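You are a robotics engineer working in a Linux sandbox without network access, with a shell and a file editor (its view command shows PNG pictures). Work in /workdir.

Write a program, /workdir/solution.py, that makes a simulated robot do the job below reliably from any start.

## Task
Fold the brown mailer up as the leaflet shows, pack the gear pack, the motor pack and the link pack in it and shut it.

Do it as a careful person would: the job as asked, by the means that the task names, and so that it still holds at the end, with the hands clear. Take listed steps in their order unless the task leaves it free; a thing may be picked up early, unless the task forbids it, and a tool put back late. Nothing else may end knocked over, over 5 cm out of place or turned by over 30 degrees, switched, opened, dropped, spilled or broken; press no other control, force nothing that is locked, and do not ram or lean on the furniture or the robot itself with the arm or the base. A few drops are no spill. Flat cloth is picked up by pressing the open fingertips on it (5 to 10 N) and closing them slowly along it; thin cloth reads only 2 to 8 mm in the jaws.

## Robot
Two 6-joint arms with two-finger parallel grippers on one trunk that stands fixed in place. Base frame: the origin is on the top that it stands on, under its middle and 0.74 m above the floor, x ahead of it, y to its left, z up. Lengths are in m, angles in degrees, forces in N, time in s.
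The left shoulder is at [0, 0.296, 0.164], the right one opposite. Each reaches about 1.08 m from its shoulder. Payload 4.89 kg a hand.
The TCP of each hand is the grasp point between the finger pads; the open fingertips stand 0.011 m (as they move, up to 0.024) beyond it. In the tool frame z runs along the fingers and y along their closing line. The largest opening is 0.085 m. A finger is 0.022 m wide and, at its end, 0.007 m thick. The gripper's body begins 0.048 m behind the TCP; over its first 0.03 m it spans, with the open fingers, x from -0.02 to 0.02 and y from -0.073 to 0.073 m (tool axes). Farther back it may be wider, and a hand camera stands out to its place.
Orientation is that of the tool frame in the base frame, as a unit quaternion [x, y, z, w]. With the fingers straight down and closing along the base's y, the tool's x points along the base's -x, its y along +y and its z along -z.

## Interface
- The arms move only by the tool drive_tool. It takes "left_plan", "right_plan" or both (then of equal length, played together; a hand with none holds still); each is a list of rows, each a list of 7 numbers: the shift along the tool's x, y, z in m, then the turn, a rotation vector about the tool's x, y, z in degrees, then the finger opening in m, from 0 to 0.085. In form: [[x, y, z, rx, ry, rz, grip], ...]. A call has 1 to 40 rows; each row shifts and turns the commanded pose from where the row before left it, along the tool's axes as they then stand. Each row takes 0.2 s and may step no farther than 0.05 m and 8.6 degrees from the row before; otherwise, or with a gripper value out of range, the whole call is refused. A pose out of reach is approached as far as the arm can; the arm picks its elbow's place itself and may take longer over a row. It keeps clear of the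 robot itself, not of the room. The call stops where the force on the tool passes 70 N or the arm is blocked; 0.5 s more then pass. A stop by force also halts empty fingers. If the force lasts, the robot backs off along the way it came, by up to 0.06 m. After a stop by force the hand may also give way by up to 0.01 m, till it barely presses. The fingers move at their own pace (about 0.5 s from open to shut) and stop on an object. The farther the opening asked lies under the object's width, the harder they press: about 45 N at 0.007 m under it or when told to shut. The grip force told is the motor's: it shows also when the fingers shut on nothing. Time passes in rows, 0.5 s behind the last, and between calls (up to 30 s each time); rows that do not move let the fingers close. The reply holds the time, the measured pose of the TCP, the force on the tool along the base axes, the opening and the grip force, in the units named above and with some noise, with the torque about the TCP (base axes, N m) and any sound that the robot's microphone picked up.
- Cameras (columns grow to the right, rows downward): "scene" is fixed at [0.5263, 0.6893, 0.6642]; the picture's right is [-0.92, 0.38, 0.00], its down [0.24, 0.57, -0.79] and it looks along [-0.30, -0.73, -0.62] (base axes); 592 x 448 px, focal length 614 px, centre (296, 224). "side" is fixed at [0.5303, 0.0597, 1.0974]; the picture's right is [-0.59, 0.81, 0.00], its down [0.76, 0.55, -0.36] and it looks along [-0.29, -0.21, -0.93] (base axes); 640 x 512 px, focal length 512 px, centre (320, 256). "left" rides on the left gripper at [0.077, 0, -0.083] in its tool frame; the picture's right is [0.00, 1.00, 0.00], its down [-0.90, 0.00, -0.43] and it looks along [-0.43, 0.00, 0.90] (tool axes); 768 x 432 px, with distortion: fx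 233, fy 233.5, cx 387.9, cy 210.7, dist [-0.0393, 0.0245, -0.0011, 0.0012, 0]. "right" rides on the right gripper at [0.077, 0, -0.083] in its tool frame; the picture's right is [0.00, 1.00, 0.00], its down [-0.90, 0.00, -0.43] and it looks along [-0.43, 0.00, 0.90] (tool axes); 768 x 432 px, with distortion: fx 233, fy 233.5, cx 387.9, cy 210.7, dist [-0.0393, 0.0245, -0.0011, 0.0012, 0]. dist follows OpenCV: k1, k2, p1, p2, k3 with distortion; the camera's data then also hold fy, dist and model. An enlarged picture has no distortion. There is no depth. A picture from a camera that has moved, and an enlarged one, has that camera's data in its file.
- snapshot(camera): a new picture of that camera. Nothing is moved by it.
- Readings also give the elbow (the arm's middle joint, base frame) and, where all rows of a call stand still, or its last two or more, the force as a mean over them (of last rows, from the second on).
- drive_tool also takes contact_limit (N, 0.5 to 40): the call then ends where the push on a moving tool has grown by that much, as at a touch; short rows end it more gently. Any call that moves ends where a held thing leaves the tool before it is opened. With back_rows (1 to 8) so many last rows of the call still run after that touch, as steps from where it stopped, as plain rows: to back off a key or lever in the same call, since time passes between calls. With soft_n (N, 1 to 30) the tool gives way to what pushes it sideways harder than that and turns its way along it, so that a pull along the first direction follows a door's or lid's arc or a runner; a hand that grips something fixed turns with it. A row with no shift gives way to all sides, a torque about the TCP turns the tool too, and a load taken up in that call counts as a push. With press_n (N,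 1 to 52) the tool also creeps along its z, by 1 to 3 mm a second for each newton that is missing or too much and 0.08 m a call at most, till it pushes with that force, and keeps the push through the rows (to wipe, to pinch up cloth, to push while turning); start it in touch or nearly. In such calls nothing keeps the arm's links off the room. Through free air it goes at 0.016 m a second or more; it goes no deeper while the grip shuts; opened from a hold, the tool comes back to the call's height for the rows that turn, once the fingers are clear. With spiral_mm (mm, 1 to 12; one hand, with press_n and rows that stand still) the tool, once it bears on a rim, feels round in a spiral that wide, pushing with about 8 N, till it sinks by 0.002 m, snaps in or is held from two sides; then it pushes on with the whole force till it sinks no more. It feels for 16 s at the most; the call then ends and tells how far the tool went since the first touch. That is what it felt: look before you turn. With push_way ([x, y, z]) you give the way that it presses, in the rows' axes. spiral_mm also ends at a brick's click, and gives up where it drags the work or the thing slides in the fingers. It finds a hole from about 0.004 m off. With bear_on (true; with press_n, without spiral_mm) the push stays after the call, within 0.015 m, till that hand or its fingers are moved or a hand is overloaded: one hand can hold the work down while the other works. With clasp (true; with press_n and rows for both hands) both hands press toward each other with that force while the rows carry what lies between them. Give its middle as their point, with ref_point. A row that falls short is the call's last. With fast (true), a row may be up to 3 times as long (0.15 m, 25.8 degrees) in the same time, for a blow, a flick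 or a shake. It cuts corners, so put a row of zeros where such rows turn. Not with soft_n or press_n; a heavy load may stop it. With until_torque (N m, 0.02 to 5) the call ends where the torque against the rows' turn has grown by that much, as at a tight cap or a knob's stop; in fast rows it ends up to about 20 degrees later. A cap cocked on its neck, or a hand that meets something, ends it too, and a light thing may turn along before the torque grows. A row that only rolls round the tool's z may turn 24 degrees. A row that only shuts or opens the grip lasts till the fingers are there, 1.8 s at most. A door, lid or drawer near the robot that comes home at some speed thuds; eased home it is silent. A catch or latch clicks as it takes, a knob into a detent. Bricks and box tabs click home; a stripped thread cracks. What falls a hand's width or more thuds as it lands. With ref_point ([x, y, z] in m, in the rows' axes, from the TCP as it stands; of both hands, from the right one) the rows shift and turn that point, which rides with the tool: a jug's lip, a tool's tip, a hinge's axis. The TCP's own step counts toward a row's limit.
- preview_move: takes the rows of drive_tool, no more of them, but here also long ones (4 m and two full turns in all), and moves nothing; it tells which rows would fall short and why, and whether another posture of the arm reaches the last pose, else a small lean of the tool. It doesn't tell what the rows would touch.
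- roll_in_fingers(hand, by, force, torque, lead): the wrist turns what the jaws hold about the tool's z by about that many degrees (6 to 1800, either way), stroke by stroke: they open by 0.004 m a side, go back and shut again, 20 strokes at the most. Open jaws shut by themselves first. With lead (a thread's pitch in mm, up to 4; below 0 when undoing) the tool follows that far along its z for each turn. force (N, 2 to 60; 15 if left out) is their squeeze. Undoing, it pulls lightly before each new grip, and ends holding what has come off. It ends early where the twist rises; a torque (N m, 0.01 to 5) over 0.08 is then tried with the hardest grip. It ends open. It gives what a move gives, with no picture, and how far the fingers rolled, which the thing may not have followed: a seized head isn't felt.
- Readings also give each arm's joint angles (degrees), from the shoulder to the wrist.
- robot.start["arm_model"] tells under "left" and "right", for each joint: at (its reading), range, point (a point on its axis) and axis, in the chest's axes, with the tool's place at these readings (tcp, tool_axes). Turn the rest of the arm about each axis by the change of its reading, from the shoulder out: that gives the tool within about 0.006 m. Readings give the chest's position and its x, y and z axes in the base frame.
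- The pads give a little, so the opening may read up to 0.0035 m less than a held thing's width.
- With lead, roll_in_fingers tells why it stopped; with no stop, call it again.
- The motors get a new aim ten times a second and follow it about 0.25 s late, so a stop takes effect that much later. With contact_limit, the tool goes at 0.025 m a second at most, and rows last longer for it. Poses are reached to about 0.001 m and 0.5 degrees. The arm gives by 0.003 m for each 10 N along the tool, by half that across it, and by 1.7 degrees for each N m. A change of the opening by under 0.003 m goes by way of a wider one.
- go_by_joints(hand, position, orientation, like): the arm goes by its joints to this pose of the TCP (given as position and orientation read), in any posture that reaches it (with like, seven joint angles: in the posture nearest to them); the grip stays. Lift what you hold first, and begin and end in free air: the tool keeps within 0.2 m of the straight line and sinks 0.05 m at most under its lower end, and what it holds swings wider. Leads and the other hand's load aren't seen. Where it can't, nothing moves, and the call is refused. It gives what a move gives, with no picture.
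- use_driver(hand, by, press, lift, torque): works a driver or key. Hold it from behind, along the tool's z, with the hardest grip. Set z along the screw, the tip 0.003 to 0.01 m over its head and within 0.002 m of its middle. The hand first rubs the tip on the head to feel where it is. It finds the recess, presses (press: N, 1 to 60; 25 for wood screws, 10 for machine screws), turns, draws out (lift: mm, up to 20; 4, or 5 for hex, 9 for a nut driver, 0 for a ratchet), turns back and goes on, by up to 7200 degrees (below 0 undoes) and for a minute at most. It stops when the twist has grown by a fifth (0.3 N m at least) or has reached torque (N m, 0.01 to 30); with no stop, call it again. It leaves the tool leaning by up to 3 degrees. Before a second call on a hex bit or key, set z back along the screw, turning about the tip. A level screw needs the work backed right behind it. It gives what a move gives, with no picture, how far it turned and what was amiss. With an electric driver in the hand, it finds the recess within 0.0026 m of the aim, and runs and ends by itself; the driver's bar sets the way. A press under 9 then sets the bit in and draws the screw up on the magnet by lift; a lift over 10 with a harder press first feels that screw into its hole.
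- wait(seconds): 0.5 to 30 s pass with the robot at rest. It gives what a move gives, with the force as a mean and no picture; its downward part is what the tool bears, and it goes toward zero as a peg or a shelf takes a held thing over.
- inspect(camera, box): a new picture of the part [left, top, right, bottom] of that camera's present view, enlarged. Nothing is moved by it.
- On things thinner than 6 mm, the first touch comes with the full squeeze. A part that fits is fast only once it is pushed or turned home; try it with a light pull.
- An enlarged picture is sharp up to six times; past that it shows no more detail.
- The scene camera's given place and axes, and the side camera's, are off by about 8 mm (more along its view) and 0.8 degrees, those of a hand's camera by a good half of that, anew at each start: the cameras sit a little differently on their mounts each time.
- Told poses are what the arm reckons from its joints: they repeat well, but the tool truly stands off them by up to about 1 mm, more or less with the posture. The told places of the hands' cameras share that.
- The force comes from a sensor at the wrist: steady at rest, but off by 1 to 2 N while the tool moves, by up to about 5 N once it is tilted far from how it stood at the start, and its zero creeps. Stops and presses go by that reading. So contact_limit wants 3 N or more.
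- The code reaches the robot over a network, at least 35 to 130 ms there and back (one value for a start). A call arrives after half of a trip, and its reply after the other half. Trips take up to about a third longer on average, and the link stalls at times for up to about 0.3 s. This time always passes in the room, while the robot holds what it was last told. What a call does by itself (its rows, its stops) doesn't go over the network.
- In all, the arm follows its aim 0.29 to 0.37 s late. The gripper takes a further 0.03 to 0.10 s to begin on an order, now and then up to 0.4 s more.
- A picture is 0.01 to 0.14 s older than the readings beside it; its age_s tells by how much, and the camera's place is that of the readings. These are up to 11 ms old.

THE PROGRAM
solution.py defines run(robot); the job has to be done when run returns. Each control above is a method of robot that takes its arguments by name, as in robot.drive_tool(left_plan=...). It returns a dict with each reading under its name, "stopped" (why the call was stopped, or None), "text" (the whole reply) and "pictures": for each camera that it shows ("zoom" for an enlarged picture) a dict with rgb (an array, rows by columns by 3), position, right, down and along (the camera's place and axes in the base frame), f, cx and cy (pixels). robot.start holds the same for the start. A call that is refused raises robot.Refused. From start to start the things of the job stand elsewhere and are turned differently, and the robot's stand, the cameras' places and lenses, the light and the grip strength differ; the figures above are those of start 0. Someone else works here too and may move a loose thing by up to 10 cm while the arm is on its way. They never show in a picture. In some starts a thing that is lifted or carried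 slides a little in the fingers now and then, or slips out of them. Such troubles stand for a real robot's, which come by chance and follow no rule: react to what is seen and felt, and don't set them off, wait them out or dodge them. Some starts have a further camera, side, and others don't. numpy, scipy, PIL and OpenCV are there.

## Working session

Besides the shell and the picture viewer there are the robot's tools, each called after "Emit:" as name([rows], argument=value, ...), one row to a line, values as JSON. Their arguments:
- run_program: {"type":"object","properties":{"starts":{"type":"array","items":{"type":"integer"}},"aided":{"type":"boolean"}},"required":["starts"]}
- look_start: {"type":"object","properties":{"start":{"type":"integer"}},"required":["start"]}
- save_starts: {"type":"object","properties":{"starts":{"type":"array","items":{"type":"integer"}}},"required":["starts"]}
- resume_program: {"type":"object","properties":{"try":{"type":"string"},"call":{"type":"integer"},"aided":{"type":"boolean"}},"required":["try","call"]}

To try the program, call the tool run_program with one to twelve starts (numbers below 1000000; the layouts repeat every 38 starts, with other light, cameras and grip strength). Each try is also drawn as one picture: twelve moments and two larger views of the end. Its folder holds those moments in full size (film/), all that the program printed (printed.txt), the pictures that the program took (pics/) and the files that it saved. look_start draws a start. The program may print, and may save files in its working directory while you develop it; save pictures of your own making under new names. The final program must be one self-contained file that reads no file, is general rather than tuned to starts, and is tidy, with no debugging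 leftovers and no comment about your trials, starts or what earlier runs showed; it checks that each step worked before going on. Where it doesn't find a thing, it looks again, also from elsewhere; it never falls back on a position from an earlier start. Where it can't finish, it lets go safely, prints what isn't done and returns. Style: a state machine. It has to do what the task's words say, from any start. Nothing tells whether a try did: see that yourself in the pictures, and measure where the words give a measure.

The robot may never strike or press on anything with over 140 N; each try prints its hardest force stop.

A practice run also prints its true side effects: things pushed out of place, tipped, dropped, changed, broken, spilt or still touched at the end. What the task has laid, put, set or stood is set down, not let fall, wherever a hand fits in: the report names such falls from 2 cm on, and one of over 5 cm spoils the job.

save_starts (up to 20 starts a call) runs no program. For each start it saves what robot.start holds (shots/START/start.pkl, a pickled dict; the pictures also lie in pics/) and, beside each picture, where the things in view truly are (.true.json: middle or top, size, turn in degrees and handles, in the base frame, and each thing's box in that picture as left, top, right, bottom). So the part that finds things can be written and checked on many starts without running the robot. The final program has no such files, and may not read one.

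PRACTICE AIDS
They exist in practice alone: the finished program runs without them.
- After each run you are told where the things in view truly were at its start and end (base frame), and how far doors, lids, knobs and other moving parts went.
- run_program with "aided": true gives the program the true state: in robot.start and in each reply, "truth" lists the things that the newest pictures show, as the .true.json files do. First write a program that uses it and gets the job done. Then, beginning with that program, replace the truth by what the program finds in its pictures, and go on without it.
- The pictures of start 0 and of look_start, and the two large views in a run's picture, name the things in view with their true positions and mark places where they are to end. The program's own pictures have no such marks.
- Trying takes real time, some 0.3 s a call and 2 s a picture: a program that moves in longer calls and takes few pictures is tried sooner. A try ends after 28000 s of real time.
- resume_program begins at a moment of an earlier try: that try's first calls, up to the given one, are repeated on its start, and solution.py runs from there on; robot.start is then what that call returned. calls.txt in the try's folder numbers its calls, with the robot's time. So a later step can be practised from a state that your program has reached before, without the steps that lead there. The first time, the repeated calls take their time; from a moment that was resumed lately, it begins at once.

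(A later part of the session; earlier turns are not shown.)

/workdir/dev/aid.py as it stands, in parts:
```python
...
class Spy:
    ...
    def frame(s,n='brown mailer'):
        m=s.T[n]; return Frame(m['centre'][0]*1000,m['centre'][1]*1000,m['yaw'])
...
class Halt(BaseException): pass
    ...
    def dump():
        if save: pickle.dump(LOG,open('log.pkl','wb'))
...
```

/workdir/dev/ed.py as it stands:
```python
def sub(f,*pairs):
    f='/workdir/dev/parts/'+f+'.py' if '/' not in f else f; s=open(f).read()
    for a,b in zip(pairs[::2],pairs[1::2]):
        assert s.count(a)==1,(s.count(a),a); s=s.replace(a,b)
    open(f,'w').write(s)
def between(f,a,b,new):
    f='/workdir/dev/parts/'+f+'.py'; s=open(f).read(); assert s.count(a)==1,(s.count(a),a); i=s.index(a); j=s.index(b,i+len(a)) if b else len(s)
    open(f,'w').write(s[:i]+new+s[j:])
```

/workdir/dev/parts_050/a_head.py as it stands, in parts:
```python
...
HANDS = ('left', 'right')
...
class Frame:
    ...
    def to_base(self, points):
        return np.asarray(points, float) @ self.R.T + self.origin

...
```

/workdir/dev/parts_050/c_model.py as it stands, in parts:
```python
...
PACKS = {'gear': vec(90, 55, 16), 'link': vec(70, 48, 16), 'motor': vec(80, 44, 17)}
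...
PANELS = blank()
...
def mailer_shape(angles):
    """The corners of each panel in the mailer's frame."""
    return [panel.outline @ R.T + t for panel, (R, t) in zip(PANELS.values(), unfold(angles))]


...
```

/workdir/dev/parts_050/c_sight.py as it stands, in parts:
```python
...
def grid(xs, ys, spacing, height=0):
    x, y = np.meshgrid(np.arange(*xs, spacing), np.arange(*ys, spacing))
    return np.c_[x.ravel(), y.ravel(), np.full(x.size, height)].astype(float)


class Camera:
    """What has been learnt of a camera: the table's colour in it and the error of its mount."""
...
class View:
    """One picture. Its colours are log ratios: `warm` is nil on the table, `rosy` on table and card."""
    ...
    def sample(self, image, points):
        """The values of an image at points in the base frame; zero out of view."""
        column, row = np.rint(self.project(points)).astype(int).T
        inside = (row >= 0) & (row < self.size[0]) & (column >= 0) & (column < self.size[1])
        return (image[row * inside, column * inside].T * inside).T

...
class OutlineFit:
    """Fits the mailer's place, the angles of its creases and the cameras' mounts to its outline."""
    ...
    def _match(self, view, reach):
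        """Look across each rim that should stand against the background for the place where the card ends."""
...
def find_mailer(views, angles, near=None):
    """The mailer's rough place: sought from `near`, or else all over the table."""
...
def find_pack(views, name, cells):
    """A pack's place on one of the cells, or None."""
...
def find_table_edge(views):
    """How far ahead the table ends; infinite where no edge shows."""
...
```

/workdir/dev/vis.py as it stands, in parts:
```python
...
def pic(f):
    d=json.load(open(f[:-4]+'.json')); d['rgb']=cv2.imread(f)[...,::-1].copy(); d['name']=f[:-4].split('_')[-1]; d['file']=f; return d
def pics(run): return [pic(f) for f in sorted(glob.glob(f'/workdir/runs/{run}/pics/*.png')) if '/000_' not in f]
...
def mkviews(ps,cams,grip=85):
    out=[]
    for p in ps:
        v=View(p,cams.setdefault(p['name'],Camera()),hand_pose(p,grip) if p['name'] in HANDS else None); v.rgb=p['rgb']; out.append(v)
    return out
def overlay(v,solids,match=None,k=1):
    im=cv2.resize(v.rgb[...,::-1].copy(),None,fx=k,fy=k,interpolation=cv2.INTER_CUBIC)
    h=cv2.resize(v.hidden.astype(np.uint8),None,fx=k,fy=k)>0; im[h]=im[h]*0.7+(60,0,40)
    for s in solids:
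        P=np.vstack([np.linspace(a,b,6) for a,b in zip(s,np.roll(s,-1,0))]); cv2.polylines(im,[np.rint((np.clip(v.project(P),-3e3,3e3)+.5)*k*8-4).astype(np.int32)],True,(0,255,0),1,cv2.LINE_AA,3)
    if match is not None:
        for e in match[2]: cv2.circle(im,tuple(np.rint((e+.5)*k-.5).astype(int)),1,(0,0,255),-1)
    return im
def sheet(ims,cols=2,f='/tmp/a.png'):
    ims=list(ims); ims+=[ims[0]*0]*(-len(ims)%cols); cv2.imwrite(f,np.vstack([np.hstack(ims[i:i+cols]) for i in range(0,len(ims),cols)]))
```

```bash
cd /workdir && cat dev/parts/g_job.py dev/parts/z_run.py; ls runs/055_start471/pics | grep png | head -30 | tr '\n' ' '
```

```text
# ---------------------------------------------------------------- the job

class State(Enum):
    SURVEY = 'finding the mailer and the packs'
    FRONT_WALL = 'raising the front wall'
    BACK_WALL = 'raising the back wall'
    RIGHT_EARS = 'folding the right ears in'
    LEFT_EARS = 'folding the left ears in'
    LEFT_OUTER = 'raising the left side wall'
    RIGHT_OUTER = 'raising the right side wall'
    RIGHT_INNER = 'rolling the right inner wall over'
    LEFT_INNER = 'rolling the left inner wall over'
    GEAR = 'packing the gear pack'
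    MOTOR = 'packing the motor pack'
    LINK = 'packing the link pack'
    LID = 'raising the lid'
    RIGHT_WING = 'folding the right wing in'
    LEFT_WING = 'folding the left wing in'
    SHUT = 'tucking the lid in'
    DONE = 'done'


def walls_bent(end):
    return [Bend(('wall', end), 86 - 4 * end, 75 - 5 * end), *[Bend('lid', -42)] * (end > 0),
            *[Bend(('ear', side, end), -40) for side in SIGNS]]


def ears_bent(side):
    return [Bend(('ear', side, end), 85, 50) for end in SIGNS]


def strip_raised(side):
    return [Bend(('outer', side), 45, 20), Bend(('ridge', side), 7), Bend(('inner', side), 22)]


def strip_rolled(side):
    return [Bend(('outer', side), LATCHED, LATCHED), Bend(('ridge', side), LATCHED), Bend(('inner', side), LATCHED)]


class Job:
    """Each state does one step and checks it. Success leads to the next state, trouble to another try."""

    TRIES = 6

    def __init__(self, robot):
        self.rig = Rig(robot)
        self.eyes = Eyes(self.rig)
        self.folder = Closer(self.rig, self.eyes)
        self.packer = Packer(self.rig, self.eyes)
        self.fillings, self.tuck_creased = {}, False
        # For each state: its step, the creases as that should leave them, and the next state.
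        self.states = {
            State.SURVEY: (self.survey, [], State.FRONT_WALL),
            State.FRONT_WALL: (self.front_wall, walls_bent(-1), State.BACK_WALL),
            State.BACK_WALL: (self.back_wall, walls_bent(1), State.RIGHT_EARS),
            State.RIGHT_EARS: (partial(self.ears, 1), ears_bent(1), State.LEFT_EARS),
            State.LEFT_EARS: (partial(self.ears, -1), ears_bent(-1), State.LEFT_OUTER),
            State.LEFT_OUTER: (partial(self.outer_wall, -1), strip_raised(-1), State.RIGHT_OUTER),
            State.RIGHT_OUTER: (partial(self.outer_wall, 1), strip_raised(1), State.RIGHT_INNER),
            State.RIGHT_INNER: (partial(self.inner_wall, 1), strip_rolled(1), State.LEFT_INNER),
            State.LEFT_INNER: (partial(self.inner_wall, -1), strip_rolled(-1), State.GEAR),
            State.GEAR: (partial(self.pack, 'gear'), [], State.MOTOR),
            State.MOTOR: (partial(self.pack, 'motor'), [], State.LINK),
            State.LINK: (partial(self.pack, 'link'), [], State.LID),
            State.LID: (self.lid, [Bend('lid', 5, -18)], State.RIGHT_WING),
            State.RIGHT_WING: (partial(self.wing, 1), [Bend(('wing', 1), 92, 78)], State.LEFT_WING),
            State.LEFT_WING: (partial(self.wing, -1), [Bend(('wing', -1), 92, 78)], State.SHUT),
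            State.SHUT: (self.shut, [Bend('lid', 90, 83), Bend('tuck', 90, 75)], State.DONE)}

    def run(self, state=State.SURVEY):
        failures = 0
        while state is not State.DONE:
            step, bends, following = self.states[state]
            try:
                if not failures or not bends or self.flaw(bends):
                    if self.eyes.angles['wall', 1] > 60 and self.eyes.angles['lid'] < -20:
                        self.folder.fetch_back()
                    step()
                    flaw = bends and self.flaw(bends)
                    if flaw:
                        raise Trouble(flaw)
                state, failures, self.rig.clicks = following, 0, 0
            except Trouble as trouble:
                print(f'Trouble with {state.value}: {trouble}')
                failures += 1
                self.withdraw()
                if failures == self.TRIES:
                    left = list(State)[list(State).index(state):-1]
                    print('Not done:', ', '.join(state.value for state in left))
                    return
        print('The mailer is folded, packed and shut.')

    def flaw(self, bends):
        """Look at the mailer, and tell which crease is not bent far enough, if any."""
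        if bends[0].least == LATCHED and not self.rig.clicks:
            self.eyes.watch(*[bend._replace(expected=LATCHED / 2) for bend in bends])
            return 'the tabs have not clicked home'
        self.eyes.watch(*bends)
        for crease, _, least in bends:
            if self.eyes.angles[crease] < least:
                return f'a crease stands at only {self.eyes.angles[crease]:.0f} degrees'
        return None

    def withdraw(self):
        """Set down what is held, let go of the mailer and lift both hands clear."""
        rig, folder, packer = self.rig, self.folder, self.packer
        if packer.held:
            grasp, place = packer.held
            if rig.pose(grasp.hand).grip > grasp.width - 4.5:
                with suppress(Trouble):
                    packer.put(place)
            packer.held = None
            rig.loaded.clear()
        for hand in sorted(HANDS, key=lambda hand: rig.force(hand)[2]):
            pose = rig.pose(hand)
            with suppress(Trouble):
                if self.eyes.box and folder.lies_behind(pose):
                    folder.leave_back(-FLANK[hand])
                folder.release(hand, min(pose.grip + 14, 85), 220)

    def survey(self):
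        self.eyes.survey()
        if self.eyes.edge == np.inf:
            self.folder = TightCloser(self.rig, self.eyes)

    def clear_way(self):
        """Park the packs that the mailer or the hands would run into."""
        eyes, packer, swept = self.eyes, self.packer, self.folder.sweep()
        free = Clearance(swept)
        for name, size in PACKS.items():
            for _ in range(self.TRIES):
                if not eyes.packs[name]:
                    eyes.search(name)
                if free(eyes.packs[name].to_base(block(size))) > 10:
                    break
                self.park(name, swept)
            else:
                raise Trouble(f'the {name} pack is still in the way')

    def park(self, name, solids):
        """Move a pack to a place where it is easy to take, clear of the solids."""
        eyes, packer = self.eyes, self.packer
        grasp, spot = packer.parking(name, solids) or packer.dragging(name)
        if not packer.approach(name, grasp):
            return
        if grasp.width:
            packer.pick(name, grasp)
            packer.put(spot)
        else:
            packer.drag(name, grasp, spot)
        eyes.packs[name] = find_pack(eyes.look(grasp.hand), name, eyes.table())

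    def front_wall(self):
        self.clear_way()
        self.eyes.watch()
        self.folder.raise_front()

    def back_wall(self):
        self.folder.raise_back()

    def ears(self, side):
        folder = self.folder
        folder.hold_floor(-side)
        for end in (-1, 1):
            if self.eyes.angles['ear', side, end] < 50:
                folder.fold_ear(side, end)
        folder.let_go(folder.hand(-side))

    def outer_wall(self, side):
        folder = self.folder
        folder.crease_flap(folder.hand(side), vec(side * 259, 10, 0), -side * X, (side * 150, 0, CARD))
        folder.hold_floor(-side)
        folder.raise_side(side)
        folder.let_go(folder.hand(-side))

    def inner_wall(self, side):
        folder = self.folder
        hold = folder.hold_ridge if self.eyes.angles['outer', -side] == LATCHED else folder.hold_ears
        hold(-side)
        try:
            folder.roll_side(side)
            folder.let_go(folder.hand(-side), 170)
            folder.seat_side(side)
        except Trouble:
            folder.let_go(folder.hand(-side))
            hold(-side)
            folder.unroll_side(side)
            raise
        folder.leave_side(side)

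    def pack(self, name):
        eyes, packer = self.eyes, self.packer
        if name in self.fillings:
            eyes.watch()
        if name in self.fillings or not eyes.contents:
            eyes.look_in('right')
        before = self.fillings.setdefault(name, eyes.filling(name))
        for _ in range(2 * self.TRIES):
            if eyes.filling(name) > before + 0.25:
                self.tidy()
                return
            if not eyes.packs[name]:
                eyes.search(name)
            grasp = next((grasp for grasp in packer.grasps(name, eyes.packs[name]) if grasp.fits_in), None)
            if not grasp:
                self.park(name, [eyes.box.to_base(block((400, 340, 0)))])
            elif packer.approach(name, grasp):
                packer.pick(name, grasp)
                packer.stow(*packer.berth(name))
                eyes.look_in(grasp.hand)
        raise Trouble(f'the {name} pack is not in the mailer')

    def tidy(self):
        """Draw the packs off the walls, should one have slid against them."""
        eyes, folder = self.eyes, self.folder
        for _, (point, way) in zip(range(self.TRIES), iter(self.packer.stray, None)):
            side = 1 if point[0] > 0 else -1
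            eyes.watch()
            folder.hold_ridge(-side)
            self.packer.nudge(folder.hand(side), point, way)
            folder.let_go(folder.hand(-side))
            eyes.look_in(folder.hand(side))

    def lid(self):
        self.eyes.watch()
        self.folder.raise_lid(1)

    def wing(self, side):
        folder = self.folder
        folder.brace_lid(-side)
        folder.fold_wing(side)
        folder.release(folder.hand(-side), 40, 320)

    def shut(self):
        folder = self.folder
        folder.back_stop(-1)
        if not self.tuck_creased:
            folder.hold_lid(1, 20, 36)
            self.tuck_creased = True
            folder.fold_tuck(1)
        folder.shut(1)
        folder.leave_back(-1)


def run(robot):
    Job(robot).run()
000_left.png 000_right.png 000_scene.png 000_side.png 004_left.png 005_right.png 007_left.png 008_right.png 011_left.png 012_right.png 020_left.png 021_right.png 024_left.png 025_right.png 027_left.png 028_right.png 037_left.png 038_right.png 040_left.png 041_right.png 044_left.png 045_right.png 053_left.png 054_right.png 057_left.png 058_right.png 060_left.png 061_right.png 070_left.png 071_right.png 
```

View /workdir/runs/055_start471/film.png

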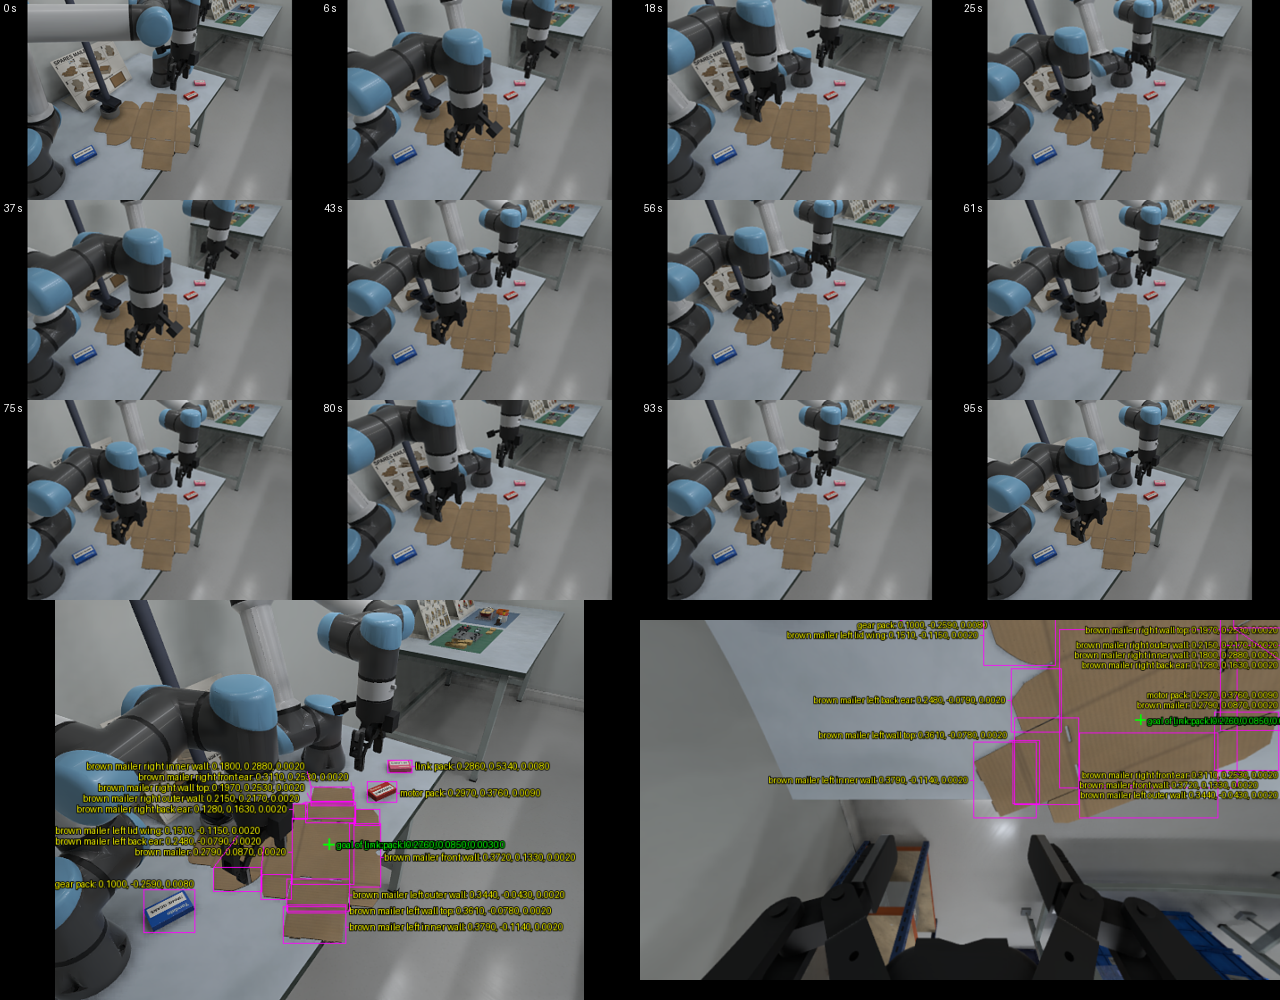

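```bash
cd /workdir && cat dev/vis.py | head -60; cat runs/055_start471/pics/004_left.json
```

```text
"""offline vision harness"""
import sys,glob,json,pickle; sys.path.insert(0,'/workdir/dev')
for _f in sorted(glob.glob('/workdir/dev/parts/[a-h]_*.py')): exec(compile(open(_f).read(),_f,'exec'),globals())
np.set_printoptions(precision=2,suppress=True,linewidth=220)
def things(s):
    th={}
    for f in glob.glob(f'/workdir/shots/{s%38}/pics/*.true.json'):
        for t in json.load(open(f))['things']: th[t['name']]=t
    return th
def tframe(t): return Frame(t['centre'][0]*1000,t['centre'][1]*1000,t['yaw'])
def pic(f):
    d=json.load(open(f[:-4]+'.json')); d['rgb']=cv2.imread(f)[...,::-1].copy(); d['name']=f[:-4].split('_')[-1]; d['file']=f; return d
def pics(run): return [pic(f) for f in sorted(glob.glob(f'/workdir/runs/{run}/pics/*.png')) if '/000_' not in f]
def hand_pose(p,grip=85):
    A=np.array([p['right'],p['down'],p['along']]).T; T=np.array([(0,1,0),(-.9026,0,-.4305),(-.4305,0,.9026)]).T; R=A@T.T
    return Pose(np.array(p['position'])*1000-R@(77,0,-83),R,grip)
def mkviews(ps,cams,grip=85):
    out=[]
    for p in ps:
        v=View(p,cams.setdefault(p['name'],Camera()),hand_pose(p,grip) if p['name'] in HANDS else None); v.rgb=p['rgb']; out.append(v)
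    return out
def overlay(v,solids,match=None,k=1):
    im=cv2.resize(v.rgb[...,::-1].copy(),None,fx=k,fy=k,interpolation=cv2.INTER_CUBIC)
    h=cv2.resize(v.hidden.astype(np.uint8),None,fx=k,fy=k)>0; im[h]=im[h]*0.7+(60,0,40)
    for s in solids:
        P=np.vstack([np.linspace(a,b,6) for a,b in zip(s,np.roll(s,-1,0))]); cv2.polylines(im,[np.rint((np.clip(v.project(P),-3e3,3e3)+.5)*k*8-4).astype(np.int32)],True,(0,255,0),1,cv2.LINE_AA,3)
    if match is not None:
        for e in match[2]: cv2.circle(im,tuple(np.rint((e+.5)*k-.5).astype(int)),1,(0,0,255),-1)
    return im
def sheet(ims,cols=2,f='/tmp/a.png'):
    ims=list(ims); ims+=[ims[0]*0]*(-len(ims)%cols); cv2.imwrite(f,np.vstack([np.hstack(ims[i:i+cols]) for i in range(0,len(ims),cols)]))
{"position": [0.5065, 0.2369, 0.3735], "right": [0.088, -0.9961, -0.0013], "down": [-0.8998, -0.08, 0.4291], "along": [-0.4275, -0.0366, -0.9033], "f": 233.0, "cx": 387.9, "cy": 210.7, "fy": 233.5, "dist": [-0.0393, 0.0245, -0.0011, 0.0012, 0], "model": "radial", "age_s": 0.054}# NOTES (dev)
```

```bash
cd /workdir && cat > /tmp/v1.py <<'E'
exec(open('/workdir/dev/vis.py').read())
ps=pics('055_start471')
for k in range(0,12,6):
    cams={}; views=mkviews(ps[k:k+6],cams)
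    ang=dict.fromkeys(PANELS,0)
    r=find_mailer(views,ang); print('rough',r.origin,r.yaw)
    fit=OutlineFit(views,r,ang,{},[cams[h] for h in HANDS])
    print(fit.frame.origin,fit.frame.yaw,fit.share,[ (c.white,c.mount) for c in cams.values()])
    ms=[fit._match(v,3) for v in views]
    for v,m in zip(views,ms): print(m[0].sum(),m[-1])
sheet([overlay(v,[fit.frame.to_base(s) for s in mailer_shape(ang)],m) for v,m in zip(views,ms)])
sheet([cv2.cvtColor(np.clip(128+v.warm*200,0,255).astype(np.uint8),cv2.COLOR_GRAY2BGR) for v in views],f='/tmp/b.png')
E
python3 /tmp/v1.py
```

```text
rough [43.74 19.43  0.  ] -80.0
[44.94 19.85  0.  ] -81.0338325657004 0.0312256049960968 [(array([1.09, 1.04, 0.87], dtype=float32), array([0., 0., 0., 0., 0., 0.])), (array([0.95, 1.  , 1.05], dtype=float32), array([-1.85, -1.27,  0.01,  0.26, -0.19,  0.09]))]
0 240
20 223
0 281
21 255
0 144
19 135
rough [44.06 19.    0.  ] -80.57295779513082
[43.75 18.69  0.  ] -81.27593771662836 0.029042386185243328 [(array([1.08, 1.04, 0.87], dtype=float32), array([0., 0., 0., 0., 0., 0.])), (array([0.95, 1.  , 1.05], dtype=float32), array([-0.71, -1.68, -0.06,  0.21, -0.15,  0.02]))]
0 239
18 218
0 281
24 258
0 142
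14 135
```

View /tmp/a.png

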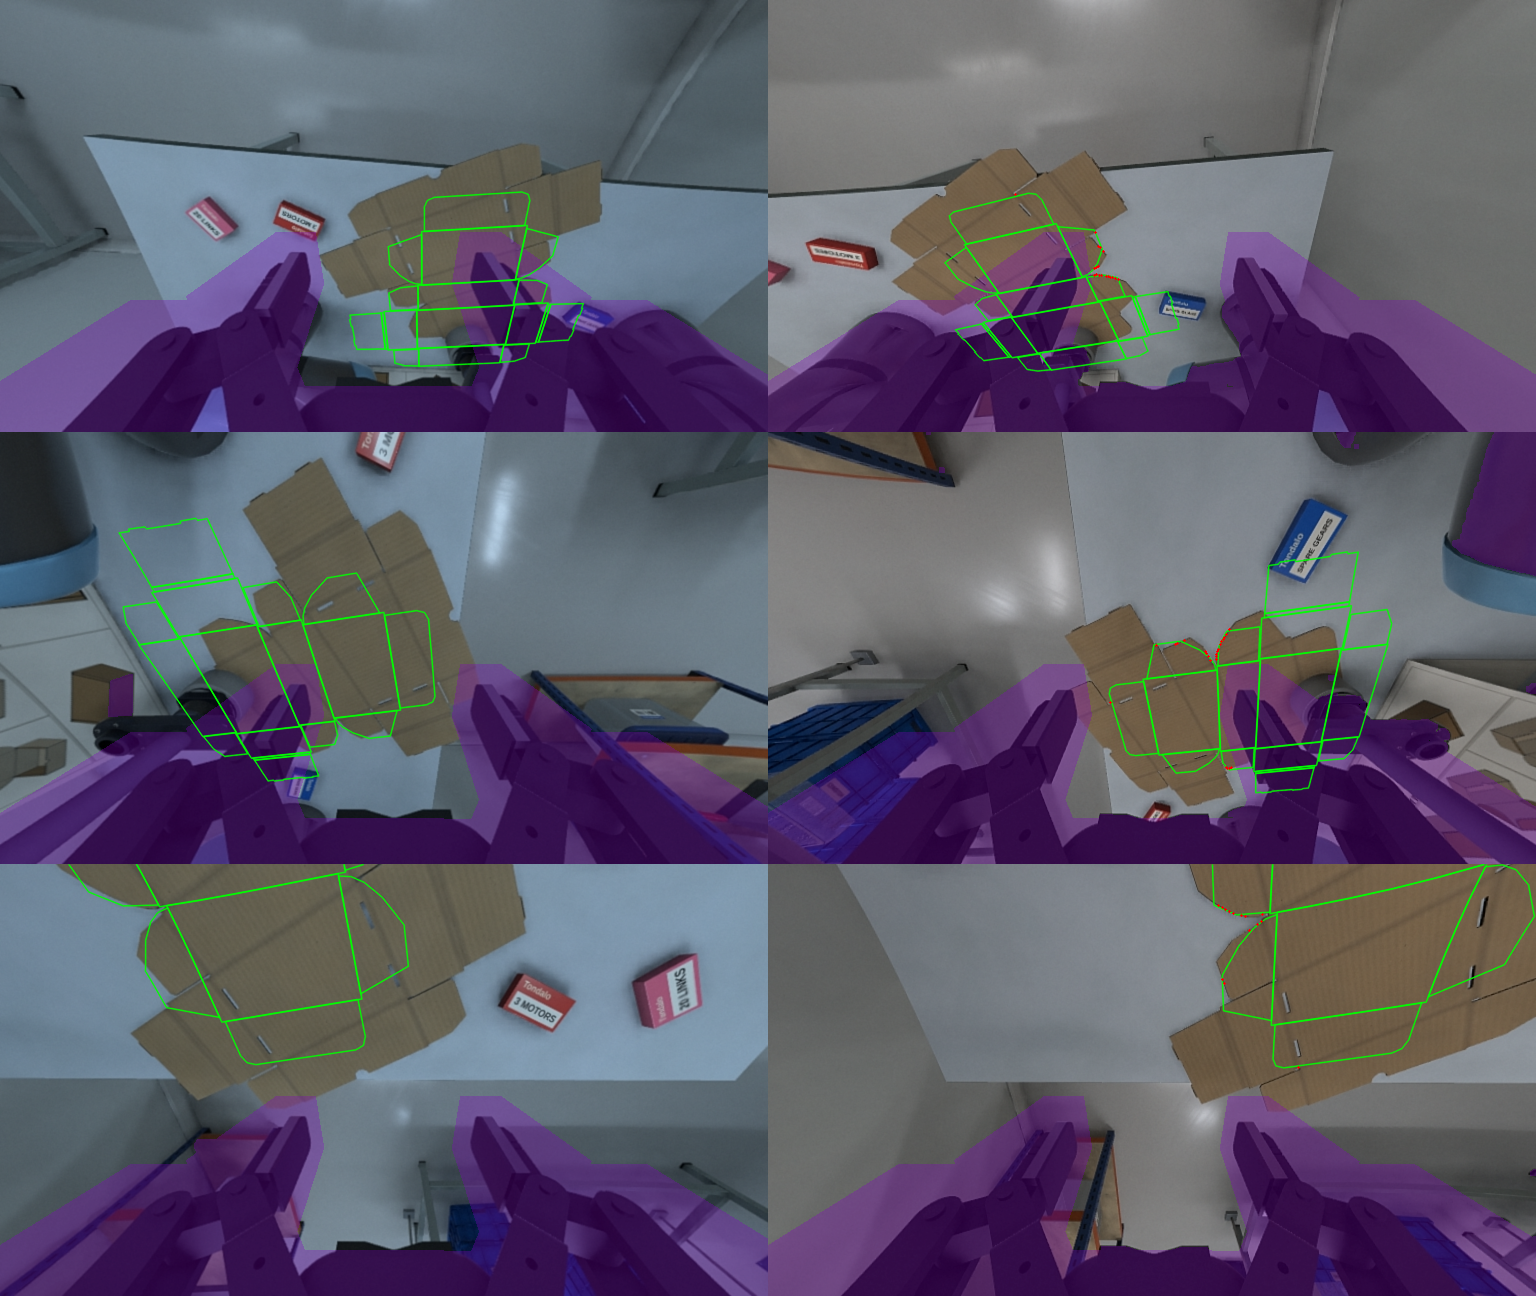

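```bash
cd /workdir && cat > /tmp/v2.py <<'E'
exec(open('/workdir/dev/vis.py').read())
import os
def seen_of(p):
    c=Camera(); c.white=np.ones(3); v=View(p,c)
    rgb=cv2.GaussianBlur(np.asarray(p['rgb'],np.float32),(0,0),0.7)
    return v.sample(rgb, grid((100,350),(-460,460),10))
def old(seen):
    grey = seen[(seen.min(axis=1) > 40) & (seen.min(axis=1) > 0.75 * seen.max(axis=1))]
    return np.median(grey / grey.mean(axis=1)[:, None], axis=0) if len(grey) else np.ones(3)
def new(seen):
    seen=seen[seen.min(axis=1)>0]
    pale=seen.min(axis=1)
    t=seen[seen[:,2]>0.8*np.percentile(seen[:,2],92)]
    m=np.median(t,axis=0)
    return np.median(t/t.mean(axis=1)[:,None],axis=0), m.mean(), len(t)/len(seen)
rows=[]; done=set()
for r in sorted(glob.glob('/workdir/runs/*'))[::-1]:
    s=r.split('start')[-1]
    if s in done: continue
    fs=sorted(glob.glob(r+'/pics/*.png'))
    got=[]
    for cam in ('left','right'):
        f=[x for x in fs if x.endswith(cam+'.png') and '/000_' not in x]
        if not f: continue
        p=pic(f[0])
        if abs(p['position'][0]-.5065)<.02 and abs(p['position'][2]-.3735)<.03: got.append(p)
    if len(got)<2: continue
    done.add(s)
    for cam in ('scene','side'):
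        if os.path.exists(r+f'/pics/000_{cam}.png'): got.append(pic(r+f'/pics/000_{cam}.png'))
    for p in got:
        sn=seen_of(p); o=old(sn); n,b,sh=new(sn)
        rows.append((os.path.basename(r),p['name'],np.log(n[0]/n[2]),0.59*np.log(n[0])+.41*np.log(n[2])-np.log(n[1]),b,sh,np.abs(o-n).max()))
pickle.dump(rows,open('/tmp/white.pkl','wb'))
for cams in (('left','right'),('scene','side')):
    R=[x for x in rows if x[1] in cams]; A=np.array([x[2:] for x in R]); print(cams,len(R))
    print(np.percentile(A,[0,2,10,50,90,98,100],axis=0).round(3))
    for x in sorted(R,key=lambda x:-x[-1])[:8]: print(x[:2],np.round(x[2:],3))
    print('dim',[(x[0],x[1],int(x[4])) for x in sorted(R,key=lambda x:x[4])[:6]])
    print('bright',[(x[0],x[1],int(x[4])) for x in sorted(R,key=lambda x:-x[4])[:6]])
    print('blue',[(x[0],x[1],round(float(x[2]),2)) for x in sorted(R,key=lambda x:x[2])[:6]])
E
python3 /tmp/v2.py
```

```text
('left', 'right') 266
[[ -0.32  -0.06 115.89   0.3    0.  ]
 [ -0.15  -0.05 125.29   0.35   0.  ]
 [ -0.1   -0.03 137.81   0.38   0.  ]
 [ -0.02  -0.01 160.05   0.43   0.  ]
 [  0.05   0.01 186.19   0.47   0.  ]
 [  0.1    0.01 203.92   0.49   0.  ]
 [  0.18   0.03 222.77   0.51   0.28]]
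('055_start471', 'left') [ -0.32  -0.05 124.79   0.43   0.28]
('030_start101', 'left') [ -0.    -0.02 216.76   0.47   0.  ]
('035_start265', 'left') [  0.03  -0.01 175.12   0.43   0.  ]
('024_start18', 'right') [ -0.01  -0.02 184.11   0.38   0.  ]
('048_start340', 'left') [  0.1   -0.   158.13   0.38   0.  ]
('054_start469', 'right') [ -0.04  -0.01 215.49   0.4    0.  ]
('040_start274', 'right') [ -0.04  -0.02 172.31   0.37   0.  ]
('048_start305', 'right') [ -0.01  -0.04 143.52   0.4    0.  ]
dim [('047_start326', 'right', 115), ('047_start325', 'left', 118), ('049_start434', 'left', 123), ('047_start325', 'right', 124), ('055_start471', 'left', 124), ('049_start434', 'right', 125)]
bright [('039_start256', 'right', 222), ('030_start101', 'left', 216), ('054_start469', 'right', 215), ('048_start329', 'right', 214), ('048_start329', 'left', 210), ('047_start323', 'right', 204)]
blue [('055_start471', 'left', -0.32), ('055_start479', 'right', -0.22), ('034_start109', 'left', -0.17), ('034_start109', 'right', -0.17), ('028_start47', 'left', -0.16), ('047_start396', 'right', -0.15)]
('scene', 'side') 266
[[ -0.19  -0.05 106.93   0.25   0.  ]
 [ -0.15  -0.04 126.72   0.29   0.  ]
 [ -0.1   -0.03 134.97   0.34   0.  ]
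 [ -0.02  -0.01 155.63   0.43   0.  ]
 [  0.07   0.   182.43   0.48   0.01]
 [  0.15   0.02 200.57   0.51   0.03]
 [  0.28   0.05 229.75   0.56   0.04]]
('030_start46', 'scene') [  0.     0.   164.78   0.3    0.04]
('049_start421', 'scene') [  0.03  -0.02 171.87   0.31   0.04]
('030_start45', 'side') [  0.     0.   155.94   0.33   0.03]
('048_start305', 'scene') [  0.03  -0.02 135.03   0.26   0.03]
('028_start39', 'scene') [  0.06   0.01 192.81   0.34   0.03]
('049_start449', 'scene') [  0.05   0.03 186.52   0.41   0.03]
('028_start63', 'scene') [ -0.01  -0.02 147.74   0.33   0.03]
('049_start429', 'scene') [ -0.07  -0.01 184.23   0.35   0.03]
dim [('024_start14', 'side', 106), ('049_start440', 'side', 112), ('049_start448', 'scene', 123), ('048_start340', 'scene', 124), ('024_start23', 'side', 125), ('030_start50', 'scene', 126)]
bright [('047_start322', 'scene', 229), ('054_start469', 'scene', 223), ('054_start456', 'scene', 211), ('048_start306', 'scene', 209), ('040_start295', 'scene', 206), ('040_start299', 'scene', 202)]
blue [('055_start471', 'scene', -0.19), ('055_start474', 'scene', -0.17), ('049_start429', 'side', -0.17), ('034_start109', 'scene', -0.17), ('035_start231', 'scene', -0.16), ('039_start256', 'scene', -0.15)]
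```

```bash
cd /workdir && PYTHONPATH=dev python3 - <<'E'
from ed import *
sub('c_sight','''            grey = seen[(seen.min(axis=1) > 40) & (seen.min(axis=1) > 0.75 * seen.max(axis=1))]
            camera.white = np.median(grey / grey.mean(axis=1)[:, None], axis=0) if len(grey) else np.ones(3)
''','''            pale = seen[seen.min(axis=1) > 0.78 * np.percentile(seen.min(axis=1), 90)]
            camera.white = np.median(pale / pale.mean(axis=1)[:, None], axis=0) if len(pale) else np.ones(3)
''')
E
nproc; cat > /tmp/v3.py <<'E'
import os; os.environ['OMP_NUM_THREADS']='1'; os.environ['OPENBLAS_NUM_THREADS']='1'
exec(open('/workdir/dev/vis.py').read())
from multiprocessing import Pool
cv2.setNumThreads(1)
def survey(ps,gain):
    qs=[dict(p,rgb=np.clip(p['rgb']*np.array(gain),0,255).round().astype(np.uint8)) for p in ps]
    cams={}; views=mkviews(qs,cams); ang=dict.fromkeys(PANELS,0)
    try: fit=OutlineFit(views,find_mailer(views,ang),ang,{},[cams[h] for h in HANDS])
    except Trouble: return None
    edge=find_table_edge(views); cells=grid((-80,min(edge,520)),(-660,660),5)
    return fit.share,fit.frame,edge,[find_pack(views,n,cells) for n in PACKS]
G={'blue':(.85,1,1.15),'warm':(1.15,1,.85),'dim':(.75,.75,.75),'bright':(1.2,1.2,1.2)}
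def job(r):
    ps=pics(r)[:6]; b=survey(ps,(1,1,1)); out=f'{r} {b[0]:.2f} e{b[2]} {"".join("-" if p is None else "p" for p in b[3])}'
    for k,g in G.items():
        c=survey(ps,g)
        if c is None: out+=f' | {k} NONE'; continue
        d=max((99 if (p is None)!=(q is None) else 0 if p is None else np.linalg.norm(p.origin-q.origin)) for p,q in zip(b[3],c[3]))
        dm=np.linalg.norm(c[1].origin-b[1].origin); de=0 if c[2]==b[2] else abs(c[2]-b[2])
        if c[0]<0.85 or d>5 or dm>2 or de>6: out+=f' | {k} {c[0]:.2f} dm{dm:.1f} dp{d:.1f} e{c[2]}'
    return out
rs=[os.path.basename(r) for p in ('047','049','054','055') for r in sorted(glob.glob(f'/workdir/runs/{p}_*'))]
with Pool(os.cpu_count()) as P:
    for o in P.imap(job,rs): print(o,flush=True)
E
time python3 /tmp/v3.py
```

```text
2
047_start311 0.99 e464 ppp
047_start313 0.97 e464 ppp
047_start319 0.95 e414 ppp
047_start320 0.96 einf ppp
047_start321 0.94 e414 ppp
047_start322 0.98 e464 ppp
047_start323 0.96 e464 ppp
047_start324 0.97 e464 ppp
047_start325 0.97 e414 ppp
047_start326 0.97 e464 ppp
047_start358 0.96 einf ppp
047_start396 0.96 einf ppp
049_start419 0.97 e464 ppp
049_start421 0.98 e414 ppp
049_start428 0.97 e464 ppp
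049_start429 0.97 e464 ppp
049_start434 0.96 einf ppp
049_start440 0.97 e464 ppp
049_start446 0.97 e464 ppp
049_start447 0.96 e462 ppp
049_start448 0.97 e464 ppp
049_start449 0.96 e464 ppp
049_start451 0.96 e364 ppp
049_start454 0.98 e414 ppp
054_start456 0.97 e464 ppp
054_start458 0.96 e464 ppp
054_start460 0.97 e464 ppp
054_start461 0.97 e464 ppp
054_start462 0.96 e464 ppp
054_start463 0.98 e464 ppp
054_start464 0.97 e464 ppp
054_start465 0.97 e464 ppp
054_start468 0.98 e464 ppp
054_start469 0.95 e416 ppp
054_start472 0.96 einf ppp
054_start489 0.96 e364 ppp
055_start470 0.97 e462 ppp
055_start471 0.95 e416 ppp
055_start473 0.95 e414 ppp
055_start474 0.98 e464 ppp
055_start475 0.97 e464 ppp
055_start476 0.96 e464 ppp
055_start477 0.97 e414 ppp
055_start479 0.97 e464 ppp
055_start480 0.97 e464 ppp
055_start481 0.98 e464 ppp
055_start482 0.97 e464 ppp
055_start483 0.97 e414 ppp
real	1m16.550s
user	2m26.815s
sys	0m2.004s
```

```bash
cd /workdir && grep -n -i -E "force|70" runs/055_start474/calls.txt | cut -c1-260 | head -10; head -5 runs/055_start474/calls.txt | cut -c1-300;  grep -n -i "stop" runs/055_start474/calls.txt runs/049_start449/calls.txt | cut -c1-220 | grep -v -i "contact\|touch" | head
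```

```text
40:40 70.7 s drive_tool
70:70 142.5 s drive_tool
170:170 348.8 s drive_tool
270:270 521.0 s drive_tool
1 1.4 s drive_tool
2 5.3 s drive_tool
3 5.4 s snapshot
4 5.5 s snapshot
5 8.3 s drive_tool
```

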